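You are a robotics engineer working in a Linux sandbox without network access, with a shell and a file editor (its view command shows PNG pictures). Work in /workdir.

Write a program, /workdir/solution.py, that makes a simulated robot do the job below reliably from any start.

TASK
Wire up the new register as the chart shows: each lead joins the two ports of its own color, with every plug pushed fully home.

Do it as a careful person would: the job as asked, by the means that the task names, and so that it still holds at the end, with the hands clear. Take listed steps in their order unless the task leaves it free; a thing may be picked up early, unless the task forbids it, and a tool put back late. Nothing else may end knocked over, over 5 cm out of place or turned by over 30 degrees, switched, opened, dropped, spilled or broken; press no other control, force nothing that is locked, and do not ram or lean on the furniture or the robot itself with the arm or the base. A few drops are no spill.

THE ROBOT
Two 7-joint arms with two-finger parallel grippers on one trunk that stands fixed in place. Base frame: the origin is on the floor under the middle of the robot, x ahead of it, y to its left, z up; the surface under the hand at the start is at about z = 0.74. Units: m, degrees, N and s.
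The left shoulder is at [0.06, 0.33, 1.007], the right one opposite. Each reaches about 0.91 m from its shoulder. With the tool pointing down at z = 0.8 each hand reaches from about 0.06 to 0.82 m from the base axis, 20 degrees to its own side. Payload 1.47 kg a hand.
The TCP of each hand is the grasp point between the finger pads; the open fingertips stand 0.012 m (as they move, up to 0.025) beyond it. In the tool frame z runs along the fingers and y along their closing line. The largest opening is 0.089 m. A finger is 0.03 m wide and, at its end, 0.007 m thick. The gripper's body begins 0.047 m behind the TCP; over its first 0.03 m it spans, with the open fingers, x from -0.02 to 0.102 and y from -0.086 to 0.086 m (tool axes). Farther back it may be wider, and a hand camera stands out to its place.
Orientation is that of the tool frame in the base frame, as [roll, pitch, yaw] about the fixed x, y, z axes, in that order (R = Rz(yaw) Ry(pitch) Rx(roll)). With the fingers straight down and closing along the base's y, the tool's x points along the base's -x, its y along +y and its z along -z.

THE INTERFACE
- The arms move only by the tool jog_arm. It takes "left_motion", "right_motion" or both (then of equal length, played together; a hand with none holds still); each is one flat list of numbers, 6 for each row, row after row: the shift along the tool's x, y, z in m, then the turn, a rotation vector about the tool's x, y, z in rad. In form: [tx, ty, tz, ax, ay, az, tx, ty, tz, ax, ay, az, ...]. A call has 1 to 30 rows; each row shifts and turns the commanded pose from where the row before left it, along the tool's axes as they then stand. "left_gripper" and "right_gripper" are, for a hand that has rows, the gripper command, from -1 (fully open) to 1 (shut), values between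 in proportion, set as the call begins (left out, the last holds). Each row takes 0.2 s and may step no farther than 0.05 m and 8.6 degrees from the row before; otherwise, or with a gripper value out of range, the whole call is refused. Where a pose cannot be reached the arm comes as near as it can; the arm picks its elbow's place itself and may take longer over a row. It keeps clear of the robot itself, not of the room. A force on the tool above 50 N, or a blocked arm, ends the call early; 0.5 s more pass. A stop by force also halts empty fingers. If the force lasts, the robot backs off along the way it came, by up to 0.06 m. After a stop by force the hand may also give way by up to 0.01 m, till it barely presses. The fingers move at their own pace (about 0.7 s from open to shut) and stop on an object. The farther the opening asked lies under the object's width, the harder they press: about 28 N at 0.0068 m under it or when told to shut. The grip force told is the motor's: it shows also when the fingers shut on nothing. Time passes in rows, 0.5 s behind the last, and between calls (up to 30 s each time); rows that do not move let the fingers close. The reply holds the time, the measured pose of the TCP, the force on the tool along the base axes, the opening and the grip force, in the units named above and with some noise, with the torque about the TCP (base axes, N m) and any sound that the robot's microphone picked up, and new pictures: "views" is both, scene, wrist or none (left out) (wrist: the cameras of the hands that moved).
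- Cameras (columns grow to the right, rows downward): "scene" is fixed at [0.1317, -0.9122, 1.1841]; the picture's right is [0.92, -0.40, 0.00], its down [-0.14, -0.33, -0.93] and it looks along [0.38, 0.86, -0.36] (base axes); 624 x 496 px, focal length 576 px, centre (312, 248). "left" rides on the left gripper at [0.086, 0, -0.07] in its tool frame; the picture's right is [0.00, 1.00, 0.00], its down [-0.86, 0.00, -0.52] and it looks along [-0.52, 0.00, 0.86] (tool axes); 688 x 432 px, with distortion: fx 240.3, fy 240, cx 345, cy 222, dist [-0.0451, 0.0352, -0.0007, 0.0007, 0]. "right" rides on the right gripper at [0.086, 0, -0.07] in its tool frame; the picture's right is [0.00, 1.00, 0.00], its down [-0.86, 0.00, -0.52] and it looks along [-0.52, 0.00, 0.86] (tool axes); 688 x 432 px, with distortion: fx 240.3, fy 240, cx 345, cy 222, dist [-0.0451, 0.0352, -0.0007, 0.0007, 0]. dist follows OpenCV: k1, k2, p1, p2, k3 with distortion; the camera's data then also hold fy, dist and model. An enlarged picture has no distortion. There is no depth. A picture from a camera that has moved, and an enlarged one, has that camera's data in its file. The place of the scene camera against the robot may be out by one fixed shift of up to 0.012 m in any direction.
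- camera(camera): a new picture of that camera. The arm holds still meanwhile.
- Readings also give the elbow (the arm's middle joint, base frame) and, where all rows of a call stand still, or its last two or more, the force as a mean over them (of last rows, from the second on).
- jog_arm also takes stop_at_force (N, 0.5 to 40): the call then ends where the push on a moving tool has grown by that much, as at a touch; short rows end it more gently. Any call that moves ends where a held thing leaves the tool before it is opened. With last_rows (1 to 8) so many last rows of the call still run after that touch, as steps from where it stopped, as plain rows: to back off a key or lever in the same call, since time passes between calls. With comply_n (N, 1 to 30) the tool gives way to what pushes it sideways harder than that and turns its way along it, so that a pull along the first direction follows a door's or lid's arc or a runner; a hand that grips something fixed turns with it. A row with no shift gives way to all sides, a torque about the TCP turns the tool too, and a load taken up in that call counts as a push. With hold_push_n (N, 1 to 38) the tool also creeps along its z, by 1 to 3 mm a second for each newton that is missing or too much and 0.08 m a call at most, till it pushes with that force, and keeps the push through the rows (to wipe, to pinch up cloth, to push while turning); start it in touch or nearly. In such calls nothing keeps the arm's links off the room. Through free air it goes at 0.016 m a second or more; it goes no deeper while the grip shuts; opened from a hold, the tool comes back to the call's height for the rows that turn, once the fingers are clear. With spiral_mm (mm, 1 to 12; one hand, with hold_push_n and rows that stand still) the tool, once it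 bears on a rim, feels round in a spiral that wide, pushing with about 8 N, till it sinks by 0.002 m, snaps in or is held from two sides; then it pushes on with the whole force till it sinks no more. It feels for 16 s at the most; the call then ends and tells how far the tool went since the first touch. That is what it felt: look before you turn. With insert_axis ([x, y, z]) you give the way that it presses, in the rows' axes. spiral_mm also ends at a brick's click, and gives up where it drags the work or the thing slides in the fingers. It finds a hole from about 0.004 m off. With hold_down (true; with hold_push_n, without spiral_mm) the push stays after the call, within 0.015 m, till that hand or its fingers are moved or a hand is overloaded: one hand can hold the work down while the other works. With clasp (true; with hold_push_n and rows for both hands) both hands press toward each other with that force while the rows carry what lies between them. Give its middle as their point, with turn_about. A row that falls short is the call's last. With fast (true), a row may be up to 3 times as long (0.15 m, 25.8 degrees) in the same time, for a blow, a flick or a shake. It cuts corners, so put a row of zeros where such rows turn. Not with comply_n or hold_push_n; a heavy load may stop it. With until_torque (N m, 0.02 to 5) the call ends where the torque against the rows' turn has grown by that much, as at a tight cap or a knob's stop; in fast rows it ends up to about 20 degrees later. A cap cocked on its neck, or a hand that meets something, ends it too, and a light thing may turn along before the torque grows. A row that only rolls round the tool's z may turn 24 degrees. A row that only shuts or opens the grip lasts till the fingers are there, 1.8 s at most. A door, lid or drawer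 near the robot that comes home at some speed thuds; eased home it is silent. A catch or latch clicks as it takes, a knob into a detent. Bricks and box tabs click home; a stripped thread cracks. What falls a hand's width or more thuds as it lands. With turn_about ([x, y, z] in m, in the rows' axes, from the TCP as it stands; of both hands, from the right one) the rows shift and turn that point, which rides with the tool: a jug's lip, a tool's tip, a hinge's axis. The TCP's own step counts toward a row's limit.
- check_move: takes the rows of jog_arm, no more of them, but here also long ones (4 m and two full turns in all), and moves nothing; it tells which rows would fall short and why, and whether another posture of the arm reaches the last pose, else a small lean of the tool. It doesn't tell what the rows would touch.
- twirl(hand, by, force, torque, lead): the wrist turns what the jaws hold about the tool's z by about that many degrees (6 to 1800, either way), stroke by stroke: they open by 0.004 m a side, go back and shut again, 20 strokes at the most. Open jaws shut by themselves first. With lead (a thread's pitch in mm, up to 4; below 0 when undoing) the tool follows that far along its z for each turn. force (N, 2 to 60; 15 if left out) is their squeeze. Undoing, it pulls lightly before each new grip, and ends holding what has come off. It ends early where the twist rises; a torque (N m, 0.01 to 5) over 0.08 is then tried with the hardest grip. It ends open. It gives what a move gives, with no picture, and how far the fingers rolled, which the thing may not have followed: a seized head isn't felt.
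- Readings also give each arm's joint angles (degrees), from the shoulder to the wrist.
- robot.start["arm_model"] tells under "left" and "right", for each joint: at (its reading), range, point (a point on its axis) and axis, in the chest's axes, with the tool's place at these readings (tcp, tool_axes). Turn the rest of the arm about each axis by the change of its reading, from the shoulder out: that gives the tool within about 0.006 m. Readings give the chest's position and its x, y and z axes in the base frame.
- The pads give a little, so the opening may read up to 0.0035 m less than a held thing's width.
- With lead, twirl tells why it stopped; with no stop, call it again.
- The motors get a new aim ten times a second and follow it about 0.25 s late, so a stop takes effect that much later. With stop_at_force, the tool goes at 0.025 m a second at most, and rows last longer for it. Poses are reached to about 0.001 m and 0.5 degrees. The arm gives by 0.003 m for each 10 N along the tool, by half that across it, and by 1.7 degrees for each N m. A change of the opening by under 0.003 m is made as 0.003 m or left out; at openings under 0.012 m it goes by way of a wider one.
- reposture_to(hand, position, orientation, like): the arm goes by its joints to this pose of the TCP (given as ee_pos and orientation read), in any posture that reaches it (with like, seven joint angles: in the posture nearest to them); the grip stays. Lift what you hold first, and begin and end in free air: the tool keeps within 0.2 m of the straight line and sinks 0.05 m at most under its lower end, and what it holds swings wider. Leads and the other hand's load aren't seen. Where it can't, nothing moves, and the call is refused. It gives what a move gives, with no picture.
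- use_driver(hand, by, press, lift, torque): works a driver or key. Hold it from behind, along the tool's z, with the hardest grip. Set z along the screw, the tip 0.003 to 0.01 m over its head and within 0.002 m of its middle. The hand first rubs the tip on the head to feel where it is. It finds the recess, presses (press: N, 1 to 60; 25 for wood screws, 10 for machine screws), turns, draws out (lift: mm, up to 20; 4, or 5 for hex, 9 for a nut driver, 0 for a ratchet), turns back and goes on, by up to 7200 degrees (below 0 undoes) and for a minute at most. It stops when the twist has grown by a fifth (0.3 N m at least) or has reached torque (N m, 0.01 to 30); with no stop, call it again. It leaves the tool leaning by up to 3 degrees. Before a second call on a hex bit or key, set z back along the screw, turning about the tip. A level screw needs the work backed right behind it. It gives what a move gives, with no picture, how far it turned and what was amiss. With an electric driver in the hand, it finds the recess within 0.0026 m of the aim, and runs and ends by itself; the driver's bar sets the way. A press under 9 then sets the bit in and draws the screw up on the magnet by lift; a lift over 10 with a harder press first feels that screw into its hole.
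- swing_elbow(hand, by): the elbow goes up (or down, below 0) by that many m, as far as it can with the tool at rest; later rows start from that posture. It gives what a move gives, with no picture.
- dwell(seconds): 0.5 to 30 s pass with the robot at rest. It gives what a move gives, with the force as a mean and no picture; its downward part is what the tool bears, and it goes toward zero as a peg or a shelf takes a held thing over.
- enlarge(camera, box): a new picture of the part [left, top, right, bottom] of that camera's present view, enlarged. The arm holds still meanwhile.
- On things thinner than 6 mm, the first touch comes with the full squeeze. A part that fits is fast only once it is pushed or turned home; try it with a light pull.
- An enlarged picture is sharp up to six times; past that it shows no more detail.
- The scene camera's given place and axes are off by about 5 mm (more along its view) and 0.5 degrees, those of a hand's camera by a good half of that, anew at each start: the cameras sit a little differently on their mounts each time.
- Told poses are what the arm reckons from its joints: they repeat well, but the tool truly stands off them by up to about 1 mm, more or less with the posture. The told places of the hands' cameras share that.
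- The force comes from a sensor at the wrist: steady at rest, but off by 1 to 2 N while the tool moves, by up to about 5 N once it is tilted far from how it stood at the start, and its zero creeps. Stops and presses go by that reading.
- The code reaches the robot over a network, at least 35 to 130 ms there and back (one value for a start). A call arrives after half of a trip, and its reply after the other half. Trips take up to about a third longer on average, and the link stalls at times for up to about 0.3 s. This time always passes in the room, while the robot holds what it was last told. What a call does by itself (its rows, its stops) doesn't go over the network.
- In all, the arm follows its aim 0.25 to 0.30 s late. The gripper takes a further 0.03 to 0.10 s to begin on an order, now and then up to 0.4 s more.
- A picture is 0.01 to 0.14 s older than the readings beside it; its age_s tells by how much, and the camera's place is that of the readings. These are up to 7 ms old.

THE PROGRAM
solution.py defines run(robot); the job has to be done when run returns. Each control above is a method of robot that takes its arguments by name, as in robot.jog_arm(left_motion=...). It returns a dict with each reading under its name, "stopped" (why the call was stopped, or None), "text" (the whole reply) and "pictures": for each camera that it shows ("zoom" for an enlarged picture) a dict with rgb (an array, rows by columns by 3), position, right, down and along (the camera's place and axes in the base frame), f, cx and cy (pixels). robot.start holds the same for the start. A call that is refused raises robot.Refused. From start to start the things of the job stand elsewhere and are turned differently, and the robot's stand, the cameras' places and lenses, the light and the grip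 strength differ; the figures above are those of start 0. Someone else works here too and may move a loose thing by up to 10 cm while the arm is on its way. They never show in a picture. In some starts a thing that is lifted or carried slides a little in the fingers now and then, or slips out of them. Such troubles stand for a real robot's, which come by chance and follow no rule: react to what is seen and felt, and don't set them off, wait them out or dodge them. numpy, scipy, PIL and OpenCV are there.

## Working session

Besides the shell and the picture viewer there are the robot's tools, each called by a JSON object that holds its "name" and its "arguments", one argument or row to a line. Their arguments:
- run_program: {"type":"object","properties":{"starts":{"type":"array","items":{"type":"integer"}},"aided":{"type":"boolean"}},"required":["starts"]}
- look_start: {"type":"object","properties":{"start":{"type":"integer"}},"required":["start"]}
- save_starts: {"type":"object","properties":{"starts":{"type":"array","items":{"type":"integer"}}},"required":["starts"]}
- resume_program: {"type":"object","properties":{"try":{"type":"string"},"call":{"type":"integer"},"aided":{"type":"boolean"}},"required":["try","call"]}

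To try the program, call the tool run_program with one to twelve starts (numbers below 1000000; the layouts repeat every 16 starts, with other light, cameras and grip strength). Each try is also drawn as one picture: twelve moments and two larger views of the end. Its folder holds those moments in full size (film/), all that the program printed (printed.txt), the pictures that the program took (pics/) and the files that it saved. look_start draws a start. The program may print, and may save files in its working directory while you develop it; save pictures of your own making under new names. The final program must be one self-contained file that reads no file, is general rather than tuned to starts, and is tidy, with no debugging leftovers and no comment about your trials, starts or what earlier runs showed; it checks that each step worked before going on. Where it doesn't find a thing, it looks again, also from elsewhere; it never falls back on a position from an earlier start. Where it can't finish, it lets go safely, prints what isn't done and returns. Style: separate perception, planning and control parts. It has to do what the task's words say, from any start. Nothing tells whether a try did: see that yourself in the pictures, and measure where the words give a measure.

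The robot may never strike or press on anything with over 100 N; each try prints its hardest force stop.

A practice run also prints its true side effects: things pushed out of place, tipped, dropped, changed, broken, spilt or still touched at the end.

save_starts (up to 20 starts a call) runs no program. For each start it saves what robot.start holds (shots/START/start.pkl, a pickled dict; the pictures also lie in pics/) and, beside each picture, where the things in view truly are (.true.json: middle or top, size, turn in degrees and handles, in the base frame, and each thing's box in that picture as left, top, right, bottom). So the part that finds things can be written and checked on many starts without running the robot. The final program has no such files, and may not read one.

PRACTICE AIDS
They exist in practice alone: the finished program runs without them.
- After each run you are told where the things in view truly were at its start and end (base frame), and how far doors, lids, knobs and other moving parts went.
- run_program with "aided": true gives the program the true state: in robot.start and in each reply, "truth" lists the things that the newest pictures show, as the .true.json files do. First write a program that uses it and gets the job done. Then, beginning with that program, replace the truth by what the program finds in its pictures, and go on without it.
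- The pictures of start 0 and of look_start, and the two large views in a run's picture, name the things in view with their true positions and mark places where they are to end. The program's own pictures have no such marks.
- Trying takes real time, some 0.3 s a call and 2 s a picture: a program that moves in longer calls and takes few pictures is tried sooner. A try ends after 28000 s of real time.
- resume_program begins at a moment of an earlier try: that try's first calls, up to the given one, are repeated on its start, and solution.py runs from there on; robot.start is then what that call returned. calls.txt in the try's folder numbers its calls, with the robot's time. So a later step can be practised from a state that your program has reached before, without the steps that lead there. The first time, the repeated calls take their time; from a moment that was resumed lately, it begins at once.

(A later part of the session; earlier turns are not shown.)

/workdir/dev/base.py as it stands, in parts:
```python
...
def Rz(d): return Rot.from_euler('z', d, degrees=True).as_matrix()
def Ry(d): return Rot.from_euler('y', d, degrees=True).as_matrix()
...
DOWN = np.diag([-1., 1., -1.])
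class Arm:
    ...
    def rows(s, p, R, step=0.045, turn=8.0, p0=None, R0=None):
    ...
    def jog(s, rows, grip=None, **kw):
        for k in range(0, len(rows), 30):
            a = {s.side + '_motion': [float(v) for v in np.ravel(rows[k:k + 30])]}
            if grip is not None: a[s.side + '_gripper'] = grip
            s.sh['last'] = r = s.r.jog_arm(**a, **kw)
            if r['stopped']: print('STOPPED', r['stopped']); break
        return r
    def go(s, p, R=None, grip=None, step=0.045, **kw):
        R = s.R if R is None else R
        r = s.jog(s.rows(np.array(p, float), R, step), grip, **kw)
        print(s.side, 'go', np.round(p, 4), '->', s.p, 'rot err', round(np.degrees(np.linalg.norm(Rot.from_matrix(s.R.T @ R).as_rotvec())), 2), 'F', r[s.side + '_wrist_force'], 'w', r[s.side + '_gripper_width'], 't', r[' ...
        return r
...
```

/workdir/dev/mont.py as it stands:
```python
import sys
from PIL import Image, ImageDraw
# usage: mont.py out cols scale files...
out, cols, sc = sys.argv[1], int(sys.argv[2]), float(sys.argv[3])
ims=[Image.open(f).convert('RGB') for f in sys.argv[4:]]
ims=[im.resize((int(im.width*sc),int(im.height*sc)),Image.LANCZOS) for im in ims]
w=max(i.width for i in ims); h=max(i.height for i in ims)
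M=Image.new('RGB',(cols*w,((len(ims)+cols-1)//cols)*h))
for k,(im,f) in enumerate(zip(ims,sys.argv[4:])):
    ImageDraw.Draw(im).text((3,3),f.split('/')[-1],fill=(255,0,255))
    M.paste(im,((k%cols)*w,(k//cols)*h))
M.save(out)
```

View /tmp/a.png

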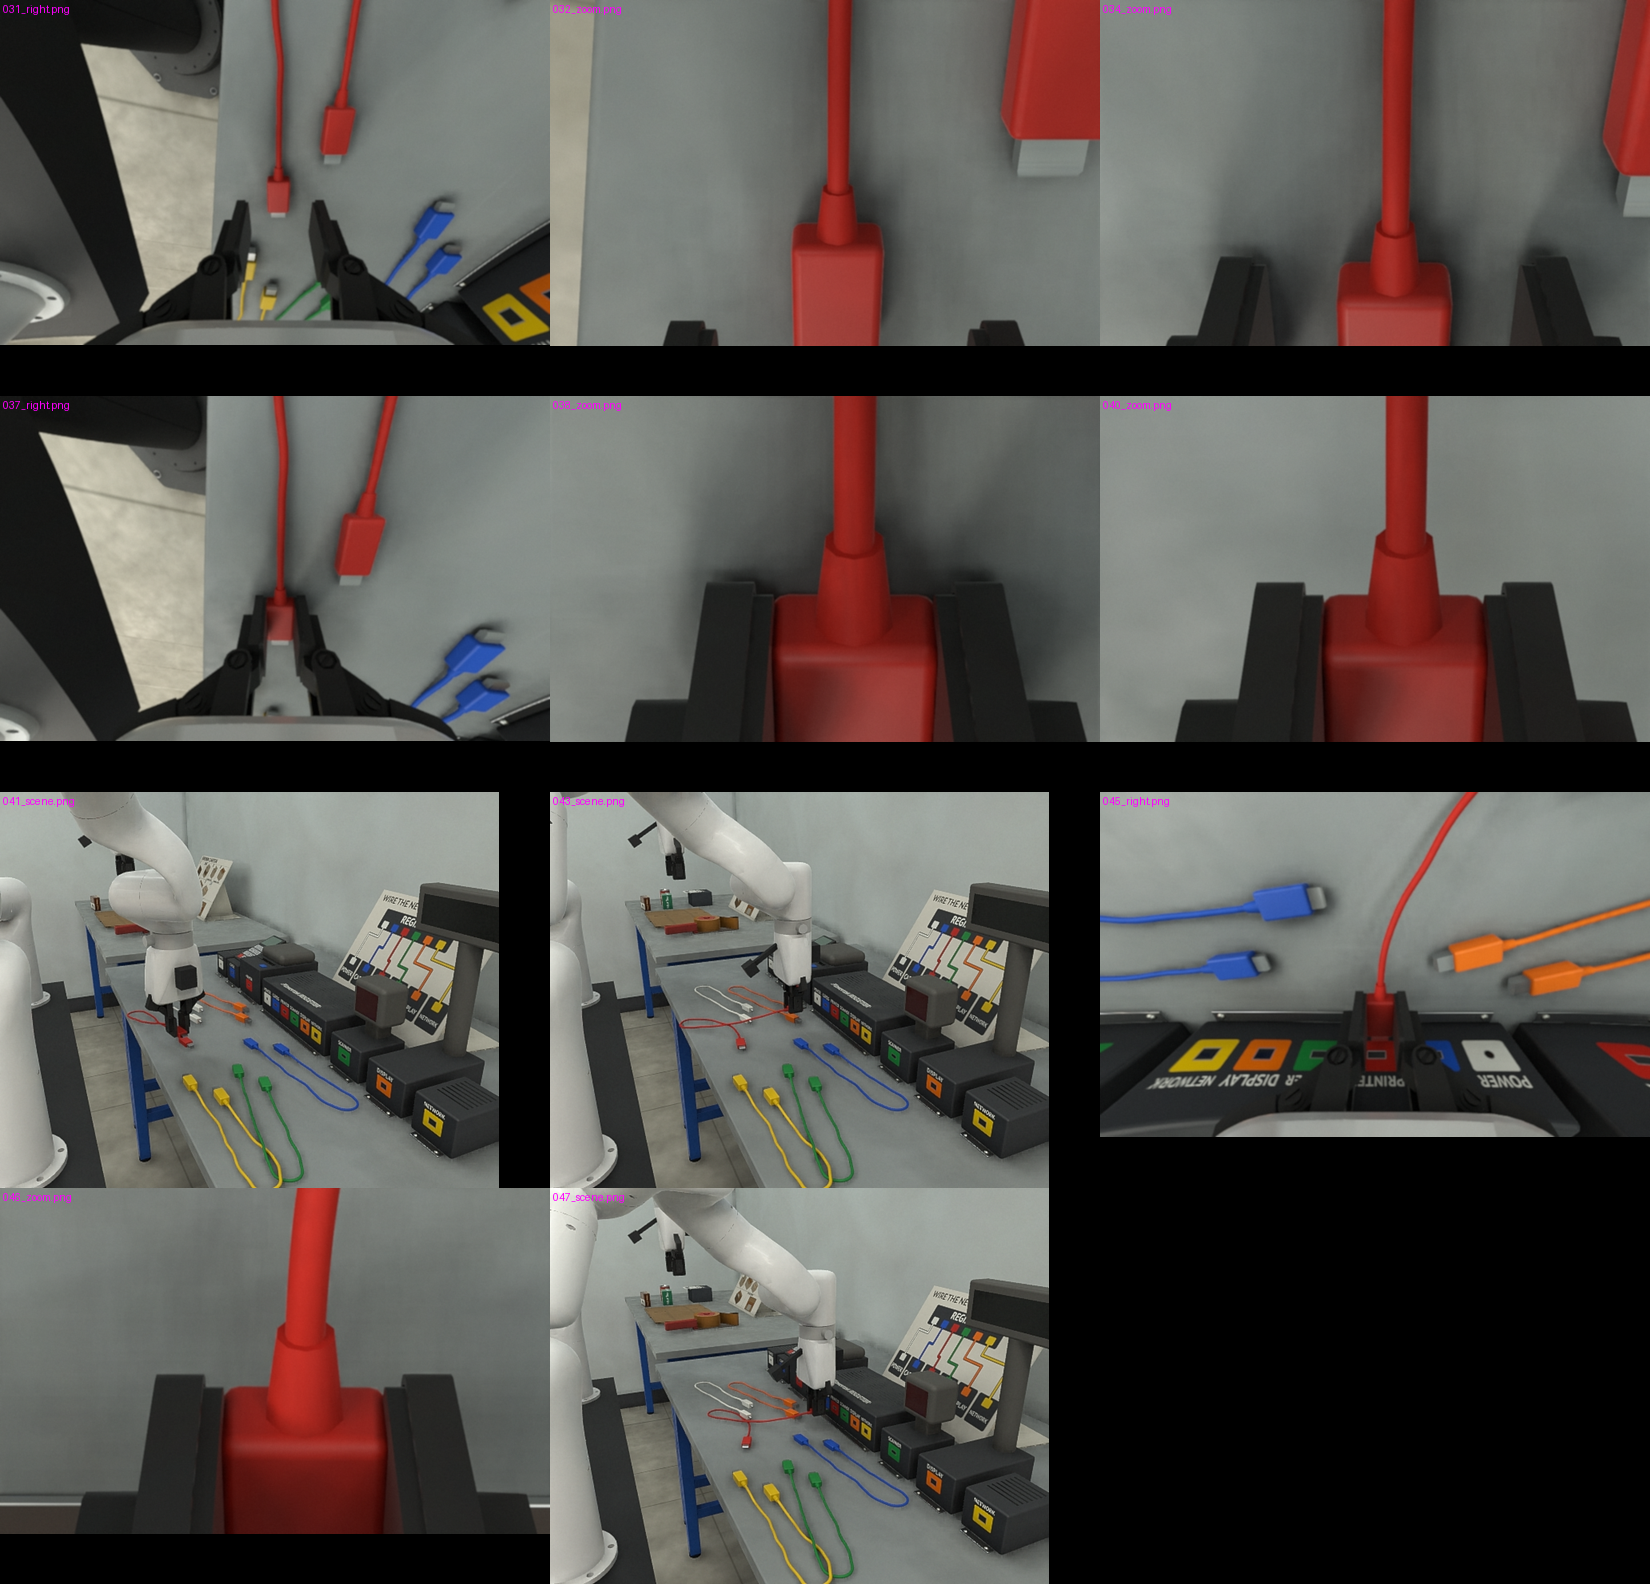

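```bash
cd /workdir; sed -i 's/^        print(s.side, .go.,/        LOG(s.side, "go",/; s/if r\[.stopped.\]: print(.STOPPED., r\[.stopped.\]); break/if r["stopped"]: LOG("STOPPED", r["stopped"]); break/' dev/base.py; cat >> dev/base.py <<'EOF'
def LOG(*a):
    with open('log.txt', 'a') as f: print(*a, file=f)
def G(w): return 1 - 2 * w / 0.089
EOF
cat dev/base.py > solution.py; cat >> solution.py <<'EOF'
def run(robot):
    sh = {'last': robot.start}
    r = robot.dwell(seconds=0.5); sh['last'] = r
    L, Rt = Arm(robot, 'left', sh), Arm(robot, 'right', sh)
    def cam(c): return robot.camera(camera=c)
    def zoom(c, box): return robot.enlarge(camera=c, box=box)
    B = [287, 262, 402, 334]
    zoom('right', B)
    for dy, dz in [(0.004, 0), (0, 0.003), (0, -0.003), (0.002, 0), (-0.002, 0), (0, 0.0015), (0, -0.0015), (0, 0)]:
        p = np.array([0.568, -0.0755 + dy, 0.795 + dz])
        Rt.go(p, DOWN); Rt.go(p, DOWN)
        p0 = Rt.p
        if dy == 0 and dz == 0: zoom('right', B)
        r = Rt.go(p + [0.018, 0, 0], DOWN, step=0.001, stop_at_force=3)
        LOG('PROBE', dy, dz, p0, r['right_ee_pos'], r['right_wrist_force'], r['right_wrist_torque'], r['stopped'])
        if dy == 0.004: zoom('right', B)
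    zoom('right', B)
    for k in range(16):
        r = Rt.jog([np.array([-0.001, 0, 0, 0, 0, 0]), np.zeros(6), np.zeros(6)])
        LOG('PUSH', k, r['right_ee_pos'], r['right_orientation'], r['right_wrist_force'], r['right_wrist_torque'], [l for l in r['text'].split('\n') if 'sound' in l or 'hear' in l], list(r.keys())[-4:])
        if r['right_wrist_force'][0] < -38: break
    LOG(r['text'])
    zoom('right', B)
EOF
```

```text
(no output)
```

{"name": "resume_program", "arguments": {
  "try": "003_start0",
  "call": 40,
  "aided": true
}}

```text
start 0: the program ran to its end; ended at 94 s after 46 calls; force stops 0; side effects: red till lead a is still touched; picture: runs/004_start0/film.png
truly, at the start (base frame, m): white lead middle [0.402, 0.199, 0.743]; white plug middle [0.426, 0.032, 0.746], turned -166.0 degrees; white plug middle [0.451, 0.094, 0.746], turned -166.0 degrees; blue lead middle [0.531, -0.299, 0.743]; blue plug middle [0.492, -0.135, 0.745], turned 8.0 degrees; blue plug middle [0.537, -0.184, 0.745], turned 8.0 degrees; red lead middle [0.327, 0.037, 0.743]; red plug middle [0.344, -0.131, 0.745], turned -168.0 degrees; red plug middle [0.371, -0.07, 0.745], turned -168.0 degrees; green lead middle [0.405, -0.393, 0.743]; green plug middle [0.425, -0.226, 0.745], turned -13.0 degrees; green plug middle [0.45, -0.287, 0.745], turned -13.0 degrees; orange lead middle [0.493, 0.157, 0.743]; orange plug middle [0.526, -0.011, 0.747], turned -163.0 degrees; orange plug middle [0.548, 0.052, 0.747], turned -163.0 degrees; yellow lead middle [0.351, -0.403, 0.744]
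truly, at the end (base frame, m): white lead middle [0.402, 0.199, 0.743]; white plug middle [0.426, 0.032, 0.746], turned -166.0 degrees; white plug middle [0.451, 0.094, 0.746], turned -166.0 degrees; blue lead middle [0.531, -0.299, 0.743]; blue plug middle [0.492, -0.135, 0.745], turned 8.0 degrees; blue plug middle [0.537, -0.184, 0.745], turned 8.0 degrees; red lead middle [0.425, 0.003, 0.749]; red plug middle [0.574, -0.075, 0.773], turned -90.0 degrees; red plug middle [0.387, -0.102, 0.745], turned 157.0 degrees; green lead middle [0.405, -0.393, 0.743]; green plug middle [0.425, -0.226, 0.745], turned -13.0 degrees; green plug middle [0.45, -0.287, 0.745], turned -13.0 degrees; orange lead middle [0.493, 0.157, 0.743]; orange plug middle [0.526, -0.011, 0.747], turned -163.0 degrees; orange plug middle [0.548, 0.052, 0.747], turned -163.0 degrees; yellow lead middle [0.351, -0.403, 0.744]
```

```bash
cd /workdir; grep -E "PROBE|PUSH" runs/004_start0/log.txt | cut -c1-190; P=runs/004_start0/pics; ls $P; python3 dev/mont.py /tmp/a.png 3 0.7 $(ls $P/*zoom.png | tail -n 5)
```

```text
PROBE 0.004 0 [ 0.5683 -0.0716  0.7957] [0.5712, -0.0716, 0.7945] [-0.4, 0.2, 0.0] [-0.02, -0.01, 0.0] stopped in row 7 (right hand): the force on the tool changed by as much as was asked; t
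PROBE 0 0.003 [ 0.5691 -0.0752  0.798 ] [0.5712, -0.0754, 0.7975] [-0.4, 0.2, -0.1] [-0.02, 0.02, 0.0] stopped in row 6 (right hand): the force on the tool changed by as much as was asked; t
PROBE 0 -0.003 [ 0.5687 -0.0755  0.7926] [0.5714, -0.0757, 0.7917] [-0.1, 0.0, -0.1] [-0.02, 0.03, 0.0] stopped in row 6 (right hand): the force on the tool changed by as much as was asked; 
PROBE 0.002 0 [ 0.5672 -0.0731  0.7944] [0.5712, -0.073, 0.7943] [-0.6, 0.0, 0.0] [0.0, 0.01, 0.0] stopped in row 7 (right hand): the force on the tool changed by as much as was asked; the c
PROBE -0.002 0 [ 0.568  -0.0777  0.7956] [0.571, -0.0775, 0.7962] [-1.0, -0.5, 1.2] [0.03, -0.02, -0.01] stopped in row 5 (right hand): the force on the tool changed by as much as was asked;
PROBE 0 0.0015 [ 0.5685 -0.0755  0.7965] [0.5712, -0.0758, 0.7958] [-0.4, 0.0, -0.1] [0.0, 0.04, 0.01] stopped in row 6 (right hand): the force on the tool changed by as much as was asked; t
PROBE 0 -0.0015 [ 0.5683 -0.0754  0.7939] [0.5713, -0.0755, 0.7938] [-0.2, 0.1, -0.2] [0.0, 0.04, 0.0] stopped in row 6 (right hand): the force on the tool changed by as much as was asked; t
PROBE 0 0 [ 0.5682 -0.0753  0.7959] [0.5712, -0.0757, 0.7949] [-0.6, 0.2, 0.0] [-0.03, 0.06, 0.0] stopped in row 7 (right hand): the force on the tool changed by as much as was asked; the co
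PUSH 0 [0.5712, -0.0757, 0.7949] [180.0, -0.1, 179.8] [-2.5, 0.4, 0.7] [-0.02, 0.05, 0.02] [] ['chest position', 'chest axes', 'truth', 'pictures']
PUSH 1 [0.5713, -0.0755, 0.7945] [180.0, -0.3, 179.8] [-4.9, -0.4, 1.3] [0.0, 0.07, 0.02] [] ['chest position', 'chest axes', 'truth', 'pictures']
PUSH 2 [0.5714, -0.0755, 0.7946] [-180.0, -0.4, 179.9] [-5.9, -0.3, 1.0] [-0.02, 0.12, 0.02] [] ['chest position', 'chest axes', 'truth', 'pictures']
PUSH 3 [0.5714, -0.0756, 0.7946] [-180.0, -0.6, 179.9] [-7.8, -0.5, 1.6] [0.01, 0.12, 0.03] [] ['chest position', 'chest axes', 'truth', 'pictures']
PUSH 4 [0.5715, -0.0755, 0.7946] [-179.9, -0.7, 179.9] [-11.2, -1.7, 3.0] [-0.02, 0.15, 0.01] [] ['chest position', 'chest axes', 'truth', 'pictures']
PUSH 5 [0.5715, -0.0755, 0.7946] [-179.9, -0.8, 179.9] [-13.1, -1.9, 3.5] [-0.03, 0.19, 0.02] [] ['chest position', 'chest axes', 'truth', 'pictures']
PUSH 6 [0.5715, -0.0755, 0.7944] [-179.8, -0.7, -179.8] [-14.3, -1.7, 4.1] [-0.02, 0.22, 0.02] [] ['chest position', 'chest axes', 'truth', 'pictures']
PUSH 7 [0.5716, -0.0752, 0.7943] [-179.7, -0.8, -179.9] [-15.9, -2.6, 4.8] [-0.08, 0.23, -0.02] [] ['chest position', 'chest axes', 'truth', 'pictures']
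PUSH 8 [0.5717, -0.0751, 0.7944] [-179.7, -0.8, -179.9] [-18.3, -3.0, 6.1] [-0.09, 0.23, -0.05] [] ['chest position', 'chest axes', 'truth', 'pictures']
PUSH 9 [0.5717, -0.0751, 0.7944] [-179.7, -0.9, -179.9] [-20.4, -3.0, 6.9] [-0.11, 0.24, -0.06] [] ['chest position', 'chest axes', 'truth', 'pictures']
PUSH 10 [0.5718, -0.0751, 0.7945] [-179.6, -1.1, -179.9] [-23.5, -4.3, 8.5] [-0.13, 0.28, -0.08] [] ['chest position', 'chest axes', 'truth', 'pictures']
PUSH 11 [0.5718, -0.075, 0.7945] [-179.6, -1.2, -179.9] [-25.3, -4.2, 9.1] [-0.14, 0.28, -0.09] [] ['chest position', 'chest axes', 'truth', 'pictures']
PUSH 12 [0.5718, -0.075, 0.7945] [-179.6, -1.3, -179.9] [-26.8, -4.2, 10.0] [-0.13, 0.31, -0.1] [] ['chest position', 'chest axes', 'truth', 'pictures']
PUSH 13 [0.572, -0.075, 0.7945] [-179.5, -1.5, -179.9] [-29.4, -5.3, 11.1] [-0.14, 0.34, -0.1] [] ['chest position', 'chest axes', 'truth', 'pictures']
PUSH 14 [0.5723, -0.0749, 0.7938] [-179.5, -1.6, -179.9] [-30.2, -4.8, 10.9] [-0.15, 0.35, -0.1] [] ['chest position', 'chest axes', 'truth', 'pictures']
PUSH 15 [0.5724, -0.0749, 0.7938] [-179.5, -1.6, -179.8] [-30.6, -4.9, 10.4] [-0.14, 0.36, -0.1] [] ['chest position', 'chest axes', 'truth', 'pictures']
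049_scene.json
049_scene.png
051_zoom.json
051_zoom.png
055_zoom.json
055_zoom.png
080_zoom.json
080_zoom.png
083_zoom.json
083_zoom.png
103_zoom.json
103_zoom.png
```

View /tmp/a.png

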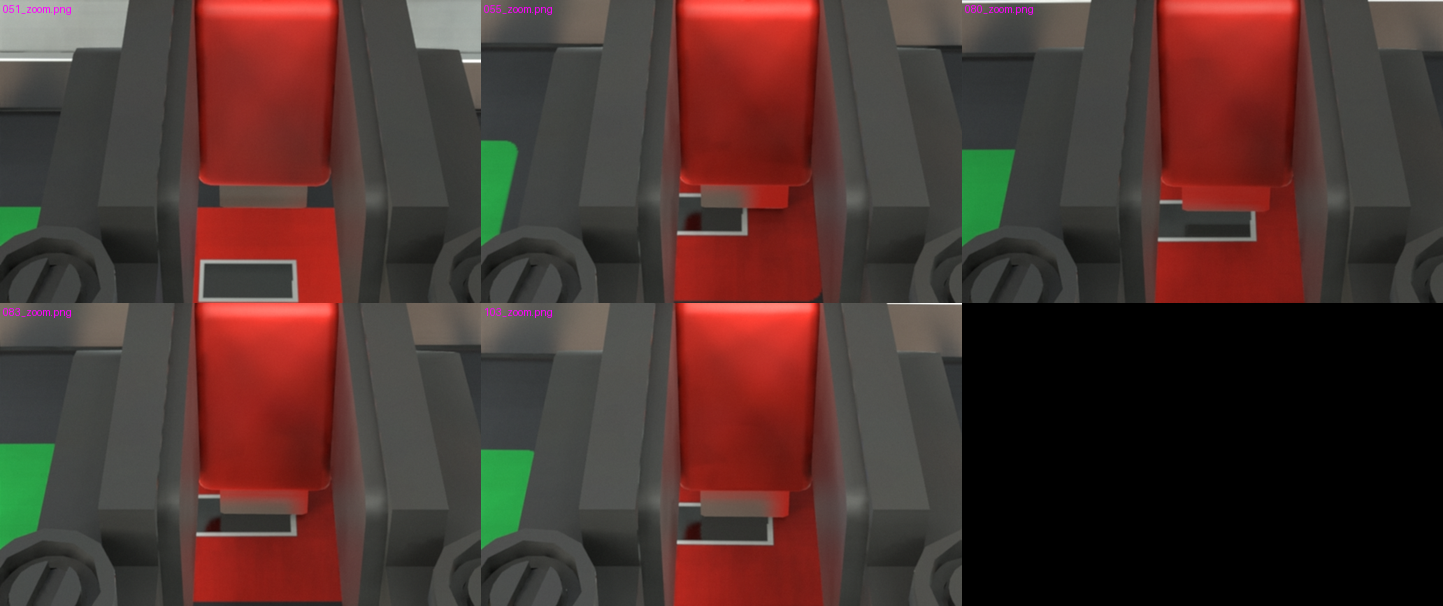

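```bash
cd /workdir; cat dev/base.py > solution.py; cat >> solution.py <<'EOF'
def run(robot):
    sh = {'last': robot.start}
    r = robot.dwell(seconds=0.5); sh['last'] = r
    L, Rt = Arm(robot, 'left', sh), Arm(robot, 'right', sh)
    def cam(c): return robot.camera(camera=c)
    def zoom(c, box): return robot.enlarge(camera=c, box=box)
    B = [287, 262, 402, 334]
    Z = np.zeros(6)
    def step(dx, dy=0, dz=0, n=1, tag='S', **kw):
        r = Rt.jog([np.array([-dx, dy, -dz, 0, 0, 0]) / n] * n, **kw)
        extra = [k for k in r if not k.startswith(('left', 'right', 'chest')) and k not in ('text', 'truth', 'pictures', 'clock', 'stopped')]
        LOG(tag, (dx, dy, dz), r['clock'], r['right_ee_pos'], r['right_orientation'], r['right_wrist_force'], r['right_wrist_torque'], {k: r[k] for k in extra}, r['stopped'])
        return r
    # how the measured pose follows the commanded one
    for d in [(0,0,0), (0.002,0,0), (0.002,0,0), (0,0,0.0005), (0,0,0.0005), (0,0,0.0005), (0,0,-0.0005), (0,0,-0.0005), (0,0,-0.0005), (0,0.0005,0), (0,0.0005,0), (0,-0.0005,0), (0,-0.0005,0), (0,-0.0005,0), (0.002,0,0), (0.002,0,0)]:
        step(*d)
    for x in (0.565, 0.567, 0.569):
        Rt.go([x, -0.0783, 0.7962], DOWN)
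    zoom('right', B)
    for k in range(34):
        r = step(0.001, tag='PUSH')
        if r['right_wrist_force'][0] < -36: break
        if k == 7: zoom('right', B)
    LOG(r['text'])
    zoom('right', B)
    for k in range(8):
        r = step(-0.002, tag='BACK')
        if r['right_wrist_force'][0] > -2: break
    Rt.jog([Z] * 3, grip=G(0.028))
    zoom('right', B)
    Rt.go(Rt.p + [0, 0, 0.04])
    Rt.go(Rt.p + [-0.03, 0, 0], grip=-1)
    cam('right')
    zoom('scene', [300, 230, 430, 333])
EOF
```

```text
(no output)
```

{"name": "resume_program", "arguments": {
  "try": "003_start0",
  "call": 40,
  "aided": true
}}

```text
start 0: the program ran to its end; ended at 98 s after 68 calls; force stops 0; side effects: none; picture: runs/005_start0/film.png
truly, at the start (base frame, m): white lead middle [0.402, 0.199, 0.743]; white plug middle [0.426, 0.032, 0.746], turned -166.0 degrees; white plug middle [0.451, 0.094, 0.746], turned -166.0 degrees; blue lead middle [0.531, -0.299, 0.743]; blue plug middle [0.492, -0.135, 0.745], turned 8.0 degrees; blue plug middle [0.537, -0.184, 0.745], turned 8.0 degrees; red lead middle [0.327, 0.037, 0.743]; red plug middle [0.344, -0.131, 0.745], turned -168.0 degrees; red plug middle [0.371, -0.07, 0.745], turned -168.0 degrees; green lead middle [0.405, -0.393, 0.743]; green plug middle [0.425, -0.226, 0.745], turned -13.0 degrees; green plug middle [0.45, -0.287, 0.745], turned -13.0 degrees; orange lead middle [0.493, 0.157, 0.743]; orange plug middle [0.526, -0.011, 0.747], turned -163.0 degrees; orange plug middle [0.548, 0.052, 0.747], turned -163.0 degrees; yellow lead middle [0.351, -0.403, 0.744]
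truly, at the end (base frame, m): white lead middle [0.402, 0.199, 0.743]; white plug middle [0.426, 0.032, 0.746], turned -166.0 degrees; white plug middle [0.451, 0.094, 0.746], turned -166.0 degrees; blue lead middle [0.531, -0.299, 0.743]; blue plug middle [0.492, -0.135, 0.745], turned 8.0 degrees; blue plug middle [0.537, -0.184, 0.745], turned 8.0 degrees; red lead middle [0.429, -0.009, 0.748]; red plug middle [0.583, -0.078, 0.775], turned -90.0 degrees; red plug middle [0.389, -0.114, 0.745], turned 155.0 degrees; green lead middle [0.405, -0.393, 0.743]; green plug middle [0.425, -0.226, 0.745], turned -13.0 degrees; green plug middle [0.45, -0.287, 0.745], turned -13.0 degrees; orange lead middle [0.493, 0.157, 0.743]; orange plug middle [0.526, -0.011, 0.747], turned -163.0 degrees; orange plug middle [0.548, 0.052, 0.747], turned -163.0 degrees; yellow lead middle [0.351, -0.403, 0.744]
```

```bash
cd /workdir; R=$(ls -d runs/* | tail -1); grep -E "^S |PUSH|BACK" $R/log.txt | cut -c1-200; P=$R/pics; python3 dev/mont.py /tmp/a.png 3 0.7 $(ls $P/*.png | tail -n 6)
```

```text
S (0, 0, 0) 47.8 [0.5549, -0.0764, 0.7953] [-180.0, 0.1, -179.7] [0.1, 0.2, -0.2] [-0.03, 0.01, 0.0] {} None
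S (0.002, 0, 0) 48.8 [0.5572, -0.0756, 0.795] [-180.0, 0.1, -179.7] [0.1, 0.2, -0.4] [-0.03, 0.01, 0.0] {} None
S (0.002, 0, 0) 49.6 [0.5596, -0.0758, 0.795] [-180.0, 0.1, -179.8] [0.2, 0.3, -0.1] [-0.04, 0.03, 0.0] {} None
S (0, 0, 0.0005) 50.4 [0.5594, -0.0759, 0.7958] [-180.0, 0.1, -179.7] [0.1, 0.1, 0.0] [-0.02, 0.01, 0.0] {} None
S (0, 0, 0.0005) 51.1 [0.5595, -0.0759, 0.7958] [-180.0, 0.1, -179.7] [0.0, 0.2, -0.3] [-0.02, 0.0, 0.0] {} None
S (0, 0, 0.0005) 52.0 [0.5594, -0.0756, 0.7971] [-180.0, 0.1, -179.7] [0.1, 0.1, 0.0] [0.0, 0.02, 0.0] {} None
S (0, 0, -0.0005) 52.7 [0.5595, -0.0756, 0.797] [-180.0, 0.1, -179.7] [0.2, 0.2, -0.1] [-0.02, 0.03, 0.0] {} None
S (0, 0, -0.0005) 53.5 [0.5595, -0.0756, 0.7956] [-180.0, 0.1, -179.8] [0.2, 0.3, 0.0] [-0.03, 0.02, 0.01] {} None
S (0, 0, -0.0005) 54.3 [0.5594, -0.0756, 0.7957] [-180.0, 0.1, -179.7] [0.1, 0.2, -0.1] [-0.02, 0.01, 0.0] {} None
S (0, 0.0005, 0) 55.1 [0.5595, -0.0756, 0.7957] [-180.0, 0.1, -179.8] [0.2, 0.1, -0.2] [-0.02, 0.03, 0.0] {} None
S (0, 0.0005, 0) 55.9 [0.5594, -0.0756, 0.7957] [-180.0, 0.1, -179.7] [0.3, 0.1, -0.1] [-0.01, 0.04, 0.0] {} None
S (0, -0.0005, 0) 56.7 [0.5594, -0.0756, 0.7957] [-180.0, 0.1, -179.7] [0.2, 0.2, -0.1] [-0.03, 0.02, 0.0] {} None
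S (0, -0.0005, 0) 57.5 [0.5594, -0.0756, 0.7957] [-180.0, 0.1, -179.8] [0.3, 0.3, 0.0] [-0.04, 0.03, 0.0] {} None
S (0, -0.0005, 0) 58.3 [0.5589, -0.0767, 0.7956] [-180.0, 0.1, -179.8] [0.3, 0.2, 0.0] [-0.02, 0.04, 0.0] {} None
S (0.002, 0, 0) 59.1 [0.5616, -0.0764, 0.7955] [-180.0, 0.1, -179.8] [0.2, 0.0, 0.0] [0.01, 0.03, 0.0] {} None
S (0.002, 0, 0) 59.9 [0.5636, -0.0761, 0.7955] [-180.0, 0.1, -179.7] [0.1, 0.0, -0.1] [0.0, 0.01, 0.0] {} None
PUSH (0.001, 0, 0) 63.2 [0.5703, -0.0783, 0.7964] [180.0, 0.1, -179.8] [-0.1, 0.1, -0.2] [-0.01, -0.03, 0.0] {} None
PUSH (0.001, 0, 0) 64.0 [0.571, -0.0786, 0.7966] [180.0, 0.2, -179.8] [-1.0, 0.2, 1.3] [0.0, -0.03, 0.01] {} None
PUSH (0.001, 0, 0) 64.8 [0.5718, -0.0784, 0.7967] [180.0, 0.0, -179.8] [-2.0, -0.4, 0.9] [-0.02, 0.05, -0.02] {} None
PUSH (0.001, 0, 0) 65.6 [0.5723, -0.0782, 0.7967] [179.7, 0.1, -179.8] [-3.0, 0.3, 0.5] [0.07, 0.04, 0.03] {} None
PUSH (0.001, 0, 0) 66.4 [0.5728, -0.0778, 0.7969] [179.6, -0.1, -179.8] [-2.5, 0.2, 0.2] [-0.02, 0.06, 0.0] {} None
PUSH (0.001, 0, 0) 67.2 [0.5729, -0.0778, 0.7969] [179.7, -0.3, -179.9] [-5.6, -1.2, 2.4] [-0.04, 0.08, -0.03] {} None
PUSH (0.001, 0, 0) 68.0 [0.5733, -0.0779, 0.7969] [179.7, -0.4, -179.9] [-6.6, -1.2, 2.7] [-0.06, 0.11, -0.03] {} None
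PUSH (0.001, 0, 0) 68.8 [0.5735, -0.0781, 0.7972] [179.7, -0.4, -179.8] [-8.9, -1.4, 3.6] [-0.06, 0.11, -0.03] {} None
PUSH (0.001, 0, 0) 69.7 [0.5736, -0.0781, 0.7972] [179.8, -0.5, -179.9] [-11.0, -2.6, 4.5] [-0.11, 0.15, -0.06] {} None
PUSH (0.001, 0, 0) 70.5 [0.575, -0.0784, 0.7972] [179.8, -0.4, -179.9] [-11.3, -2.9, 5.9] [-0.08, 0.11, -0.07] {} None
PUSH (0.001, 0, 0) 71.3 [0.5753, -0.0784, 0.7973] [179.8, -0.6, -179.9] [-12.8, -3.0, 5.5] [-0.07, 0.16, -0.07] {} None
PUSH (0.001, 0, 0) 72.1 [0.5756, -0.0781, 0.7971] [179.8, -0.5, -179.9] [-13.9, -3.4, 7.0] [-0.08, 0.11, -0.09] {} None
PUSH (0.001, 0, 0) 72.9 [0.5761, -0.0781, 0.7972] [179.9, -0.7, -180.0] [-16.4, -4.3, 8.5] [-0.11, 0.14, -0.11] {} None
PUSH (0.001, 0, 0) 73.7 [0.5764, -0.0781, 0.797] [179.9, -0.7, -180.0] [-17.5, -4.5, 9.1] [-0.11, 0.14, -0.11] {} None
PUSH (0.001, 0, 0) 74.5 [0.5765, -0.0782, 0.797] [179.9, -0.8, -179.9] [-18.9, -4.3, 9.8] [-0.12, 0.17, -0.11] {} None
PUSH (0.001, 0, 0) 75.4 [0.5804, -0.0782, 0.7971] [179.8, -0.6, -179.9] [-13.7, -3.7, 7.4] [-0.07, 0.12, -0.07] {'heard': 'snap'} None
PUSH (0.001, 0, 0) 76.2 [0.5804, -0.0782, 0.7971] [179.8, -0.6, -179.9] [-13.6, -2.7, 5.7] [-0.08, 0.07, -0.09] {} None
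PUSH (0.001, 0, 0) 76.9 [0.5805, -0.0782, 0.7971] [179.9, -0.6, -179.9] [-16.8, -4.0, 7.2] [-0.07, 0.06, -0.09] {} None
PUSH (0.001, 0, 0) 77.7 [0.5805, -0.0782, 0.7971] [179.9, -0.7, -179.9] [-19.9, -4.3, 9.8] [-0.11, 0.05, -0.12] {} None
PUSH (0.001, 0, 0) 78.5 [0.5805, -0.0782, 0.7971] [179.9, -0.8, -179.9] [-21.6, -4.4, 10.4] [-0.1, 0.09, -0.12] {} None
PUSH (0.001, 0, 0) 79.3 [0.5807, -0.0781, 0.7971] [179.9, -1.0, -179.9] [-24.6, -5.5, 11.5] [-0.13, 0.16, -0.11] {} None
PUSH (0.001, 0, 0) 80.1 [0.5807, -0.0781, 0.797] [180.0, -1.2, -179.9] [-25.5, -5.1, 10.6] [-0.13, 0.19, -0.12] {} None
PUSH (0.001, 0, 0) 80.9 [0.581, -0.0781, 0.7967] [-180.0, -1.4, -179.9] [-28.1, -6.2, 11.6] [-0.15, 0.25, -0.12] {} None
PUSH (0.001, 0, 0) 81.7 [0.5811, -0.0781, 0.7966] [-180.0, -1.5, -179.9] [-28.4, -6.2, 11.9] [-0.17, 0.29, -0.12] {} None
PUSH (0.001, 0, 0) 82.5 [0.5812, -0.0781, 0.7966] [-180.0, -1.7, -179.9] [-29.9, -6.1, 12.6] [-0.18, 0.35, -0.13] {} None
PUSH (0.001, 0, 0) 83.3 [0.5815, -0.078, 0.7965] [-179.9, -2.0, -179.9] [-32.5, -7.2, 13.7] [-0.19, 0.47, -0.14] {} None
PUSH (0.001, 0, 0) 84.1 [0.5817, -0.078, 0.7963] [-179.9, -2.2, -179.9] [-34.5, -6.9, 14.8] [-0.19, 0.56, -0.15] {} None
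PUSH (0.001, 0, 0) 84.9 [0.5822, -0.0781, 0.7963] [-179.9, -2.4, -179.8] [-35.3, -6.6, 15.1] [-0.16, 0.67, -0.15] {} None
PUSH (0.001, 0, 0) 85.7 [0.5832, -0.0779, 0.7955] [-179.9, -2.5, -179.9] [-34.8, -7.0, 14.5] [-0.2, 0.66, -0.11] {} None
PUSH (0.001, 0, 0) 86.5 [0.5833, -0.0779, 0.7954] [-179.9, -2.4, -179.8] [-35.3, -6.1, 14.0] [-0.18, 0.65, -0.16] {} None
PUSH (0.001, 0, 0) 87.2 [0.5835, -0.0779, 0.7952] [-179.9, -2.2, 180.0] [-39.4, -7.9, 16.1] [-0.19, 0.62, -0.11] {} None
BACK (-0.002, 0, 0) 88.1 [0.5838, -0.078, 0.7949] [-179.8, -1.8, 180.0] [-37.3, -6.4, 15.1] [-0.28, 0.35, -0.01] {} None
BACK (-0.002, 0, 0) 88.9 [0.5839, -0.078, 0.7947] [-179.8, -1.3, -180.0] [-25.8, -5.6, 7.7] [-0.15, 0.5, -0.25] {} None
BACK (-0.002, 0, 0) 89.9 [0.5839, -0.078, 0.7946] [-179.8, -1.1, -180.0] [-20.6, -4.1, 5.0] [-0.12, 0.4, -0.27] {} None
BACK (-0.002, 0, 0) 90.7 [0.584, -0.078, 0.7946] [-179.9, -1.1, -180.0] [-20.3, -3.5, 4.8] [-0.29, -0.22, -0.25] {} None
BACK (-0.002, 0, 0) 91.5 [0.584, -0.0781, 0.7946] [-180.0, -1.1, -180.0] [-13.8, -2.6, 3.3] [-0.13, 0.27, -0.11] {} None
BACK (-0.002, 0, 0) 92.3 [0.5839, -0.0781, 0.7946] [179.9, -0.9, -180.0] [-8.2, -1.4, 0.7] [-0.11, 0.3, -0.08] {} None
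BACK (-0.002, 0, 0) 93.1 [0.5838, -0.0781, 0.7945] [179.9, -0.8, -179.9] [-4.9, -0.1, -0.8] [-0.13, 0.29, -0.09] {} None
BACK (-0.002, 0, 0) 93.9 [0.5837, -0.0781, 0.7944] [179.9, -0.5, -179.9] [-0.5, 1.6, -4.2] [-0.17, 0.29, -0.06] {} None
```

View /tmp/a.png

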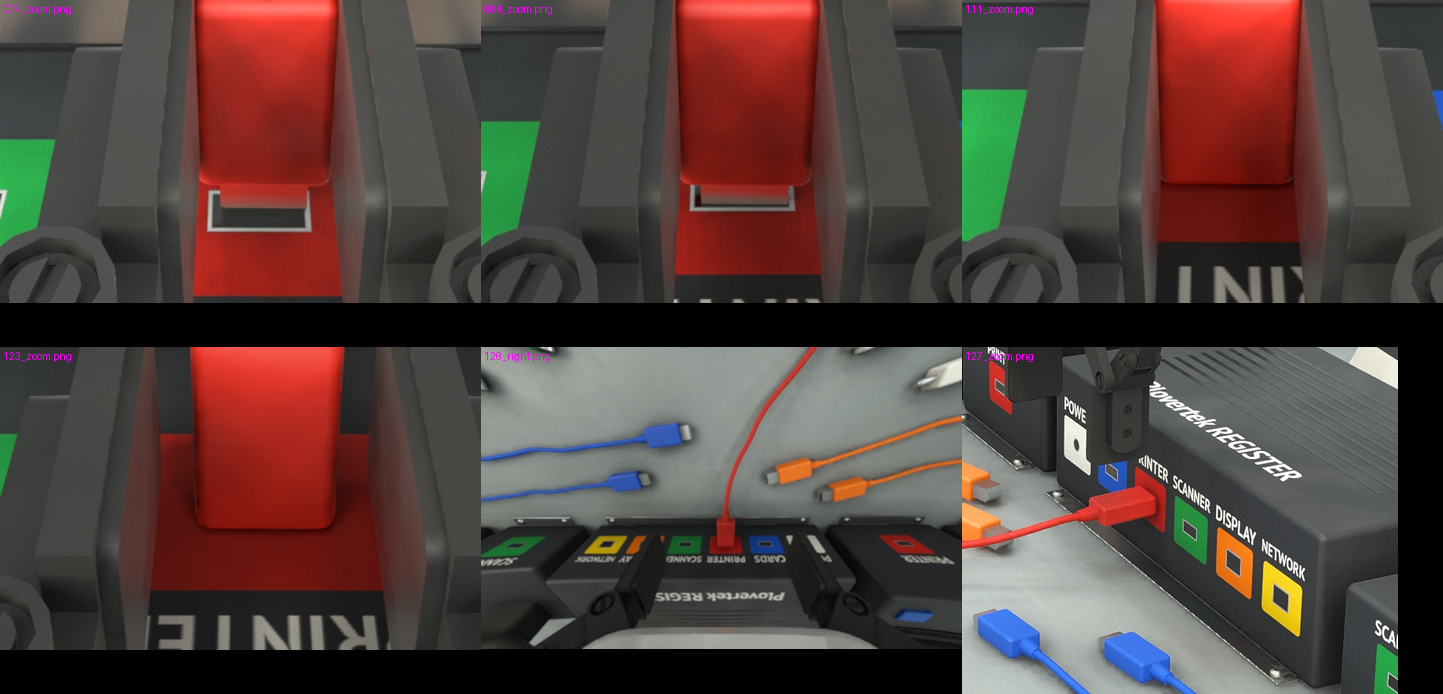

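```bash
cd /workdir; cat dev/base.py > solution.py; cat >> solution.py <<'EOF'
def run(robot):
    sh = {'last': robot.start}
    r = robot.dwell(seconds=0.5); sh['last'] = r
    L, Rt = Arm(robot, 'left', sh), Arm(robot, 'right', sh)
    def cam(c): return robot.camera(camera=c)
    def zoom(c, box): return robot.enlarge(camera=c, box=box)
    B = [287, 262, 402, 334]
    Z = np.zeros(6)
    def show(tag, r):
        extra = [k for k in r if not k.startswith(('left', 'right', 'chest')) and k not in ('text', 'truth', 'pictures', 'clock', 'stopped')]
        LOG(tag, round(time.time() - t0, 1), r['clock'], r['right_ee_pos'], r['right_orientation'], r['right_wrist_force'], r['right_wrist_torque'], {k: r[k] for k in extra}, r['stopped'])
    t0 = time.time()
    for x in (0.565, 0.569):
        r = Rt.go([x, -0.0783 + 0.002, 0.7966 - 0.002], DOWN)
    show('X', r)
    r = Rt.jog([Z] * 5, hold_push_n=25, spiral_mm=4, insert_axis=[-1, 0, 0]); show('X', r); LOG(r['text'])
    zoom('right', B); show('X', r)
    for k in range(10):
        r = Rt.jog([np.array([0.002, 0, 0, 0, 0, 0])]); show('X', r)
        if r['right_wrist_force'][0] > -2: break
    Rt.jog([Z] * 3, grip=G(0.028))
    Rt.go(Rt.p + [0, 0, 0.06])
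    r = Rt.go([0.40, -0.30, 0.90], DOWN, grip=-1); show('X', r)
    r = Rt.go([0.40, -0.40, 0.90], DOWN, stop_at_force=5); show('X', r)
    r = robot.check_move(right_motion=[float(v) for v in np.ravel(Rt.rows(np.array([0.45, -0.2, 0.8]), Rz(120) @ DOWN, step=0.1, turn=20))]); LOG(r['text']); LOG({k: v for k, v in r.items() if k not in ('truth',)})
    for y in (-0.50, -0.25):
        Rt.go([0.47, y, 0.99], Ry(-50) @ DOWN); cam('right')
    Rt.go([0.35, -0.40, 1.05], DOWN); cam('scene')
    for y in (0.30, 0.10):
        L.go([0.47, y, 0.97], Ry(-45) @ DOWN); cam('left')
EOF
```

```text
(no output)
```

{"name": "resume_program", "arguments": {
  "try": "003_start0",
  "call": 40,
  "aided": true
}}

```text
start 0: the program ran to its end; ended at 78 s after 21 calls; force stops 0; side effects: none; picture: runs/006_start0/film.png
truly, at the start (base frame, m): white lead middle [0.402, 0.199, 0.743]; white plug middle [0.426, 0.032, 0.746], turned -166.0 degrees; white plug middle [0.451, 0.094, 0.746], turned -166.0 degrees; blue lead middle [0.531, -0.299, 0.743]; blue plug middle [0.492, -0.135, 0.745], turned 8.0 degrees; blue plug middle [0.537, -0.184, 0.745], turned 8.0 degrees; red lead middle [0.327, 0.037, 0.743]; red plug middle [0.344, -0.131, 0.745], turned -168.0 degrees; red plug middle [0.371, -0.07, 0.745], turned -168.0 degrees; green lead middle [0.405, -0.393, 0.743]; green plug middle [0.425, -0.226, 0.745], turned -13.0 degrees; green plug middle [0.45, -0.287, 0.745], turned -13.0 degrees; orange lead middle [0.493, 0.157, 0.743]; orange plug middle [0.526, -0.011, 0.747], turned -163.0 degrees; orange plug middle [0.548, 0.052, 0.747], turned -163.0 degrees; yellow lead middle [0.351, -0.403, 0.744]
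truly, at the end (base frame, m): white lead middle [0.402, 0.199, 0.743]; white plug middle [0.426, 0.032, 0.746], turned -166.0 degrees; white plug middle [0.451, 0.094, 0.746], turned -166.0 degrees; blue lead middle [0.531, -0.299, 0.743]; blue plug middle [0.492, -0.135, 0.745], turned 8.0 degrees; blue plug middle [0.537, -0.184, 0.745], turned 8.0 degrees; red lead middle [0.429, -0.009, 0.751]; red plug middle [0.583, -0.078, 0.777], turned -90.0 degrees; red plug middle [0.388, -0.114, 0.745], turned 155.0 degrees; green lead middle [0.405, -0.393, 0.743]; green plug middle [0.425, -0.226, 0.745], turned -13.0 degrees; green plug middle [0.45, -0.287, 0.745], turned -13.0 degrees; orange lead middle [0.493, 0.157, 0.743]; orange plug middle [0.526, -0.011, 0.747], turned -163.0 degrees; orange plug middle [0.548, 0.052, 0.747], turned -163.0 degrees; yellow lead middle [0.351, -0.403, 0.744]
```

```bash
cd /workdir; R=$(ls -d runs/* | tail -1); grep -vE "^left|^chest|^right_|^right go" $R/log.txt | cut -c1-600; P=$R/pics; python3 dev/mont.py /tmp/a.png 2 1 $(ls $P/*.png | tail -n 6)
```

```text
X 6.2 48.7 [0.5697, -0.0762, 0.7947] [180.0, 0.0, 180.0] [0.2, 0.2, 0.0] [-0.03, 0.04, 0.0] {} None
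STOPPED stopped in row 5 (right hand): it sank and bears again, or is held from two sides; the commanded pose is now the measured one
X 25.2 55.7 [0.5814, -0.0779, 0.798] [-179.5, -3.7, -179.9] [-0.5, 0.6, -0.4] [-0.05, 0.01, 0.01] {'the right tool went since the first touch': [0.01, -0.0028, 0.0043], 'heard': 'snap', 'stopped in row 5 (right hand)': 'it sank and bears again, or is held from two sides; the commanded pose is now the measured one'} stopped in row 5 (right hand): it sank and bears again, or is held from two sides; the commanded pose is now the measured one
clock: 55.7
right joints allow a turn about the tool's z of: [360.0, -50.0]
the right tool went since the first touch: [0.01, -0.0028, 0.0043]
heard: snap
stopped in row 5 (right hand): it sank and bears again, or is held from two sides; the commanded pose is now the measured one
X 26.0 55.7 [0.5814, -0.0779, 0.798] [-179.5, -3.7, -179.9] [-0.5, 0.6, -0.4] [-0.05, 0.01, 0.01] {'the right tool went since the first touch': [0.01, -0.0028, 0.0043], 'heard': 'snap', 'stopped in row 5 (right hand)': 'it sank and bears again, or is held from two sides; the commanded pose is now the measured one'} stopped in row 5 (right hand): it sank and bears again, or is held from two sides; the commanded pose is now the measured one
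X 27.2 56.5 [0.5814, -0.0779, 0.7979] [-179.4, -3.6, -180.0] [2.2, 0.0, -0.9] [-0.05, -0.04, 0.0] {} None
X 34.0 60.9 [0.4004, -0.3, 0.9008] [179.8, -0.2, -179.9] [0.6, 0.3, 0.5] [-0.05, 0.08, 0.0] {} None
X 39.8 65.5 [0.3996, -0.3999, 0.9002] [-179.9, 0.1, -180.0] [0.2, 0.1, 0.0] [-0.02, 0.03, 0.0] {} None
right hand would fall short: row 4, 5, 6, 7 (row 4: joint 2, 7 at its end (1 is at the shoulder); short by 0.021 m and 12.0 degrees; another posture of the arm reaches the last pose)
{'stopped': None, 'text': 'right hand would fall short: row 4, 5, 6, 7 (row 4: joint 2, 7 at its end (1 is at the shoulder); short by 0.021 m and 12.0 degrees; another posture of the arm reaches the last pose)', 'right hand would fall short': 'row 4, 5, 6, 7 (row 4: joint 2, 7 at its end (1 is at the shoulder); short by 0.021 m and 12.0 degrees; another posture of the arm reaches the last pose)', 'pictures': {}}
```

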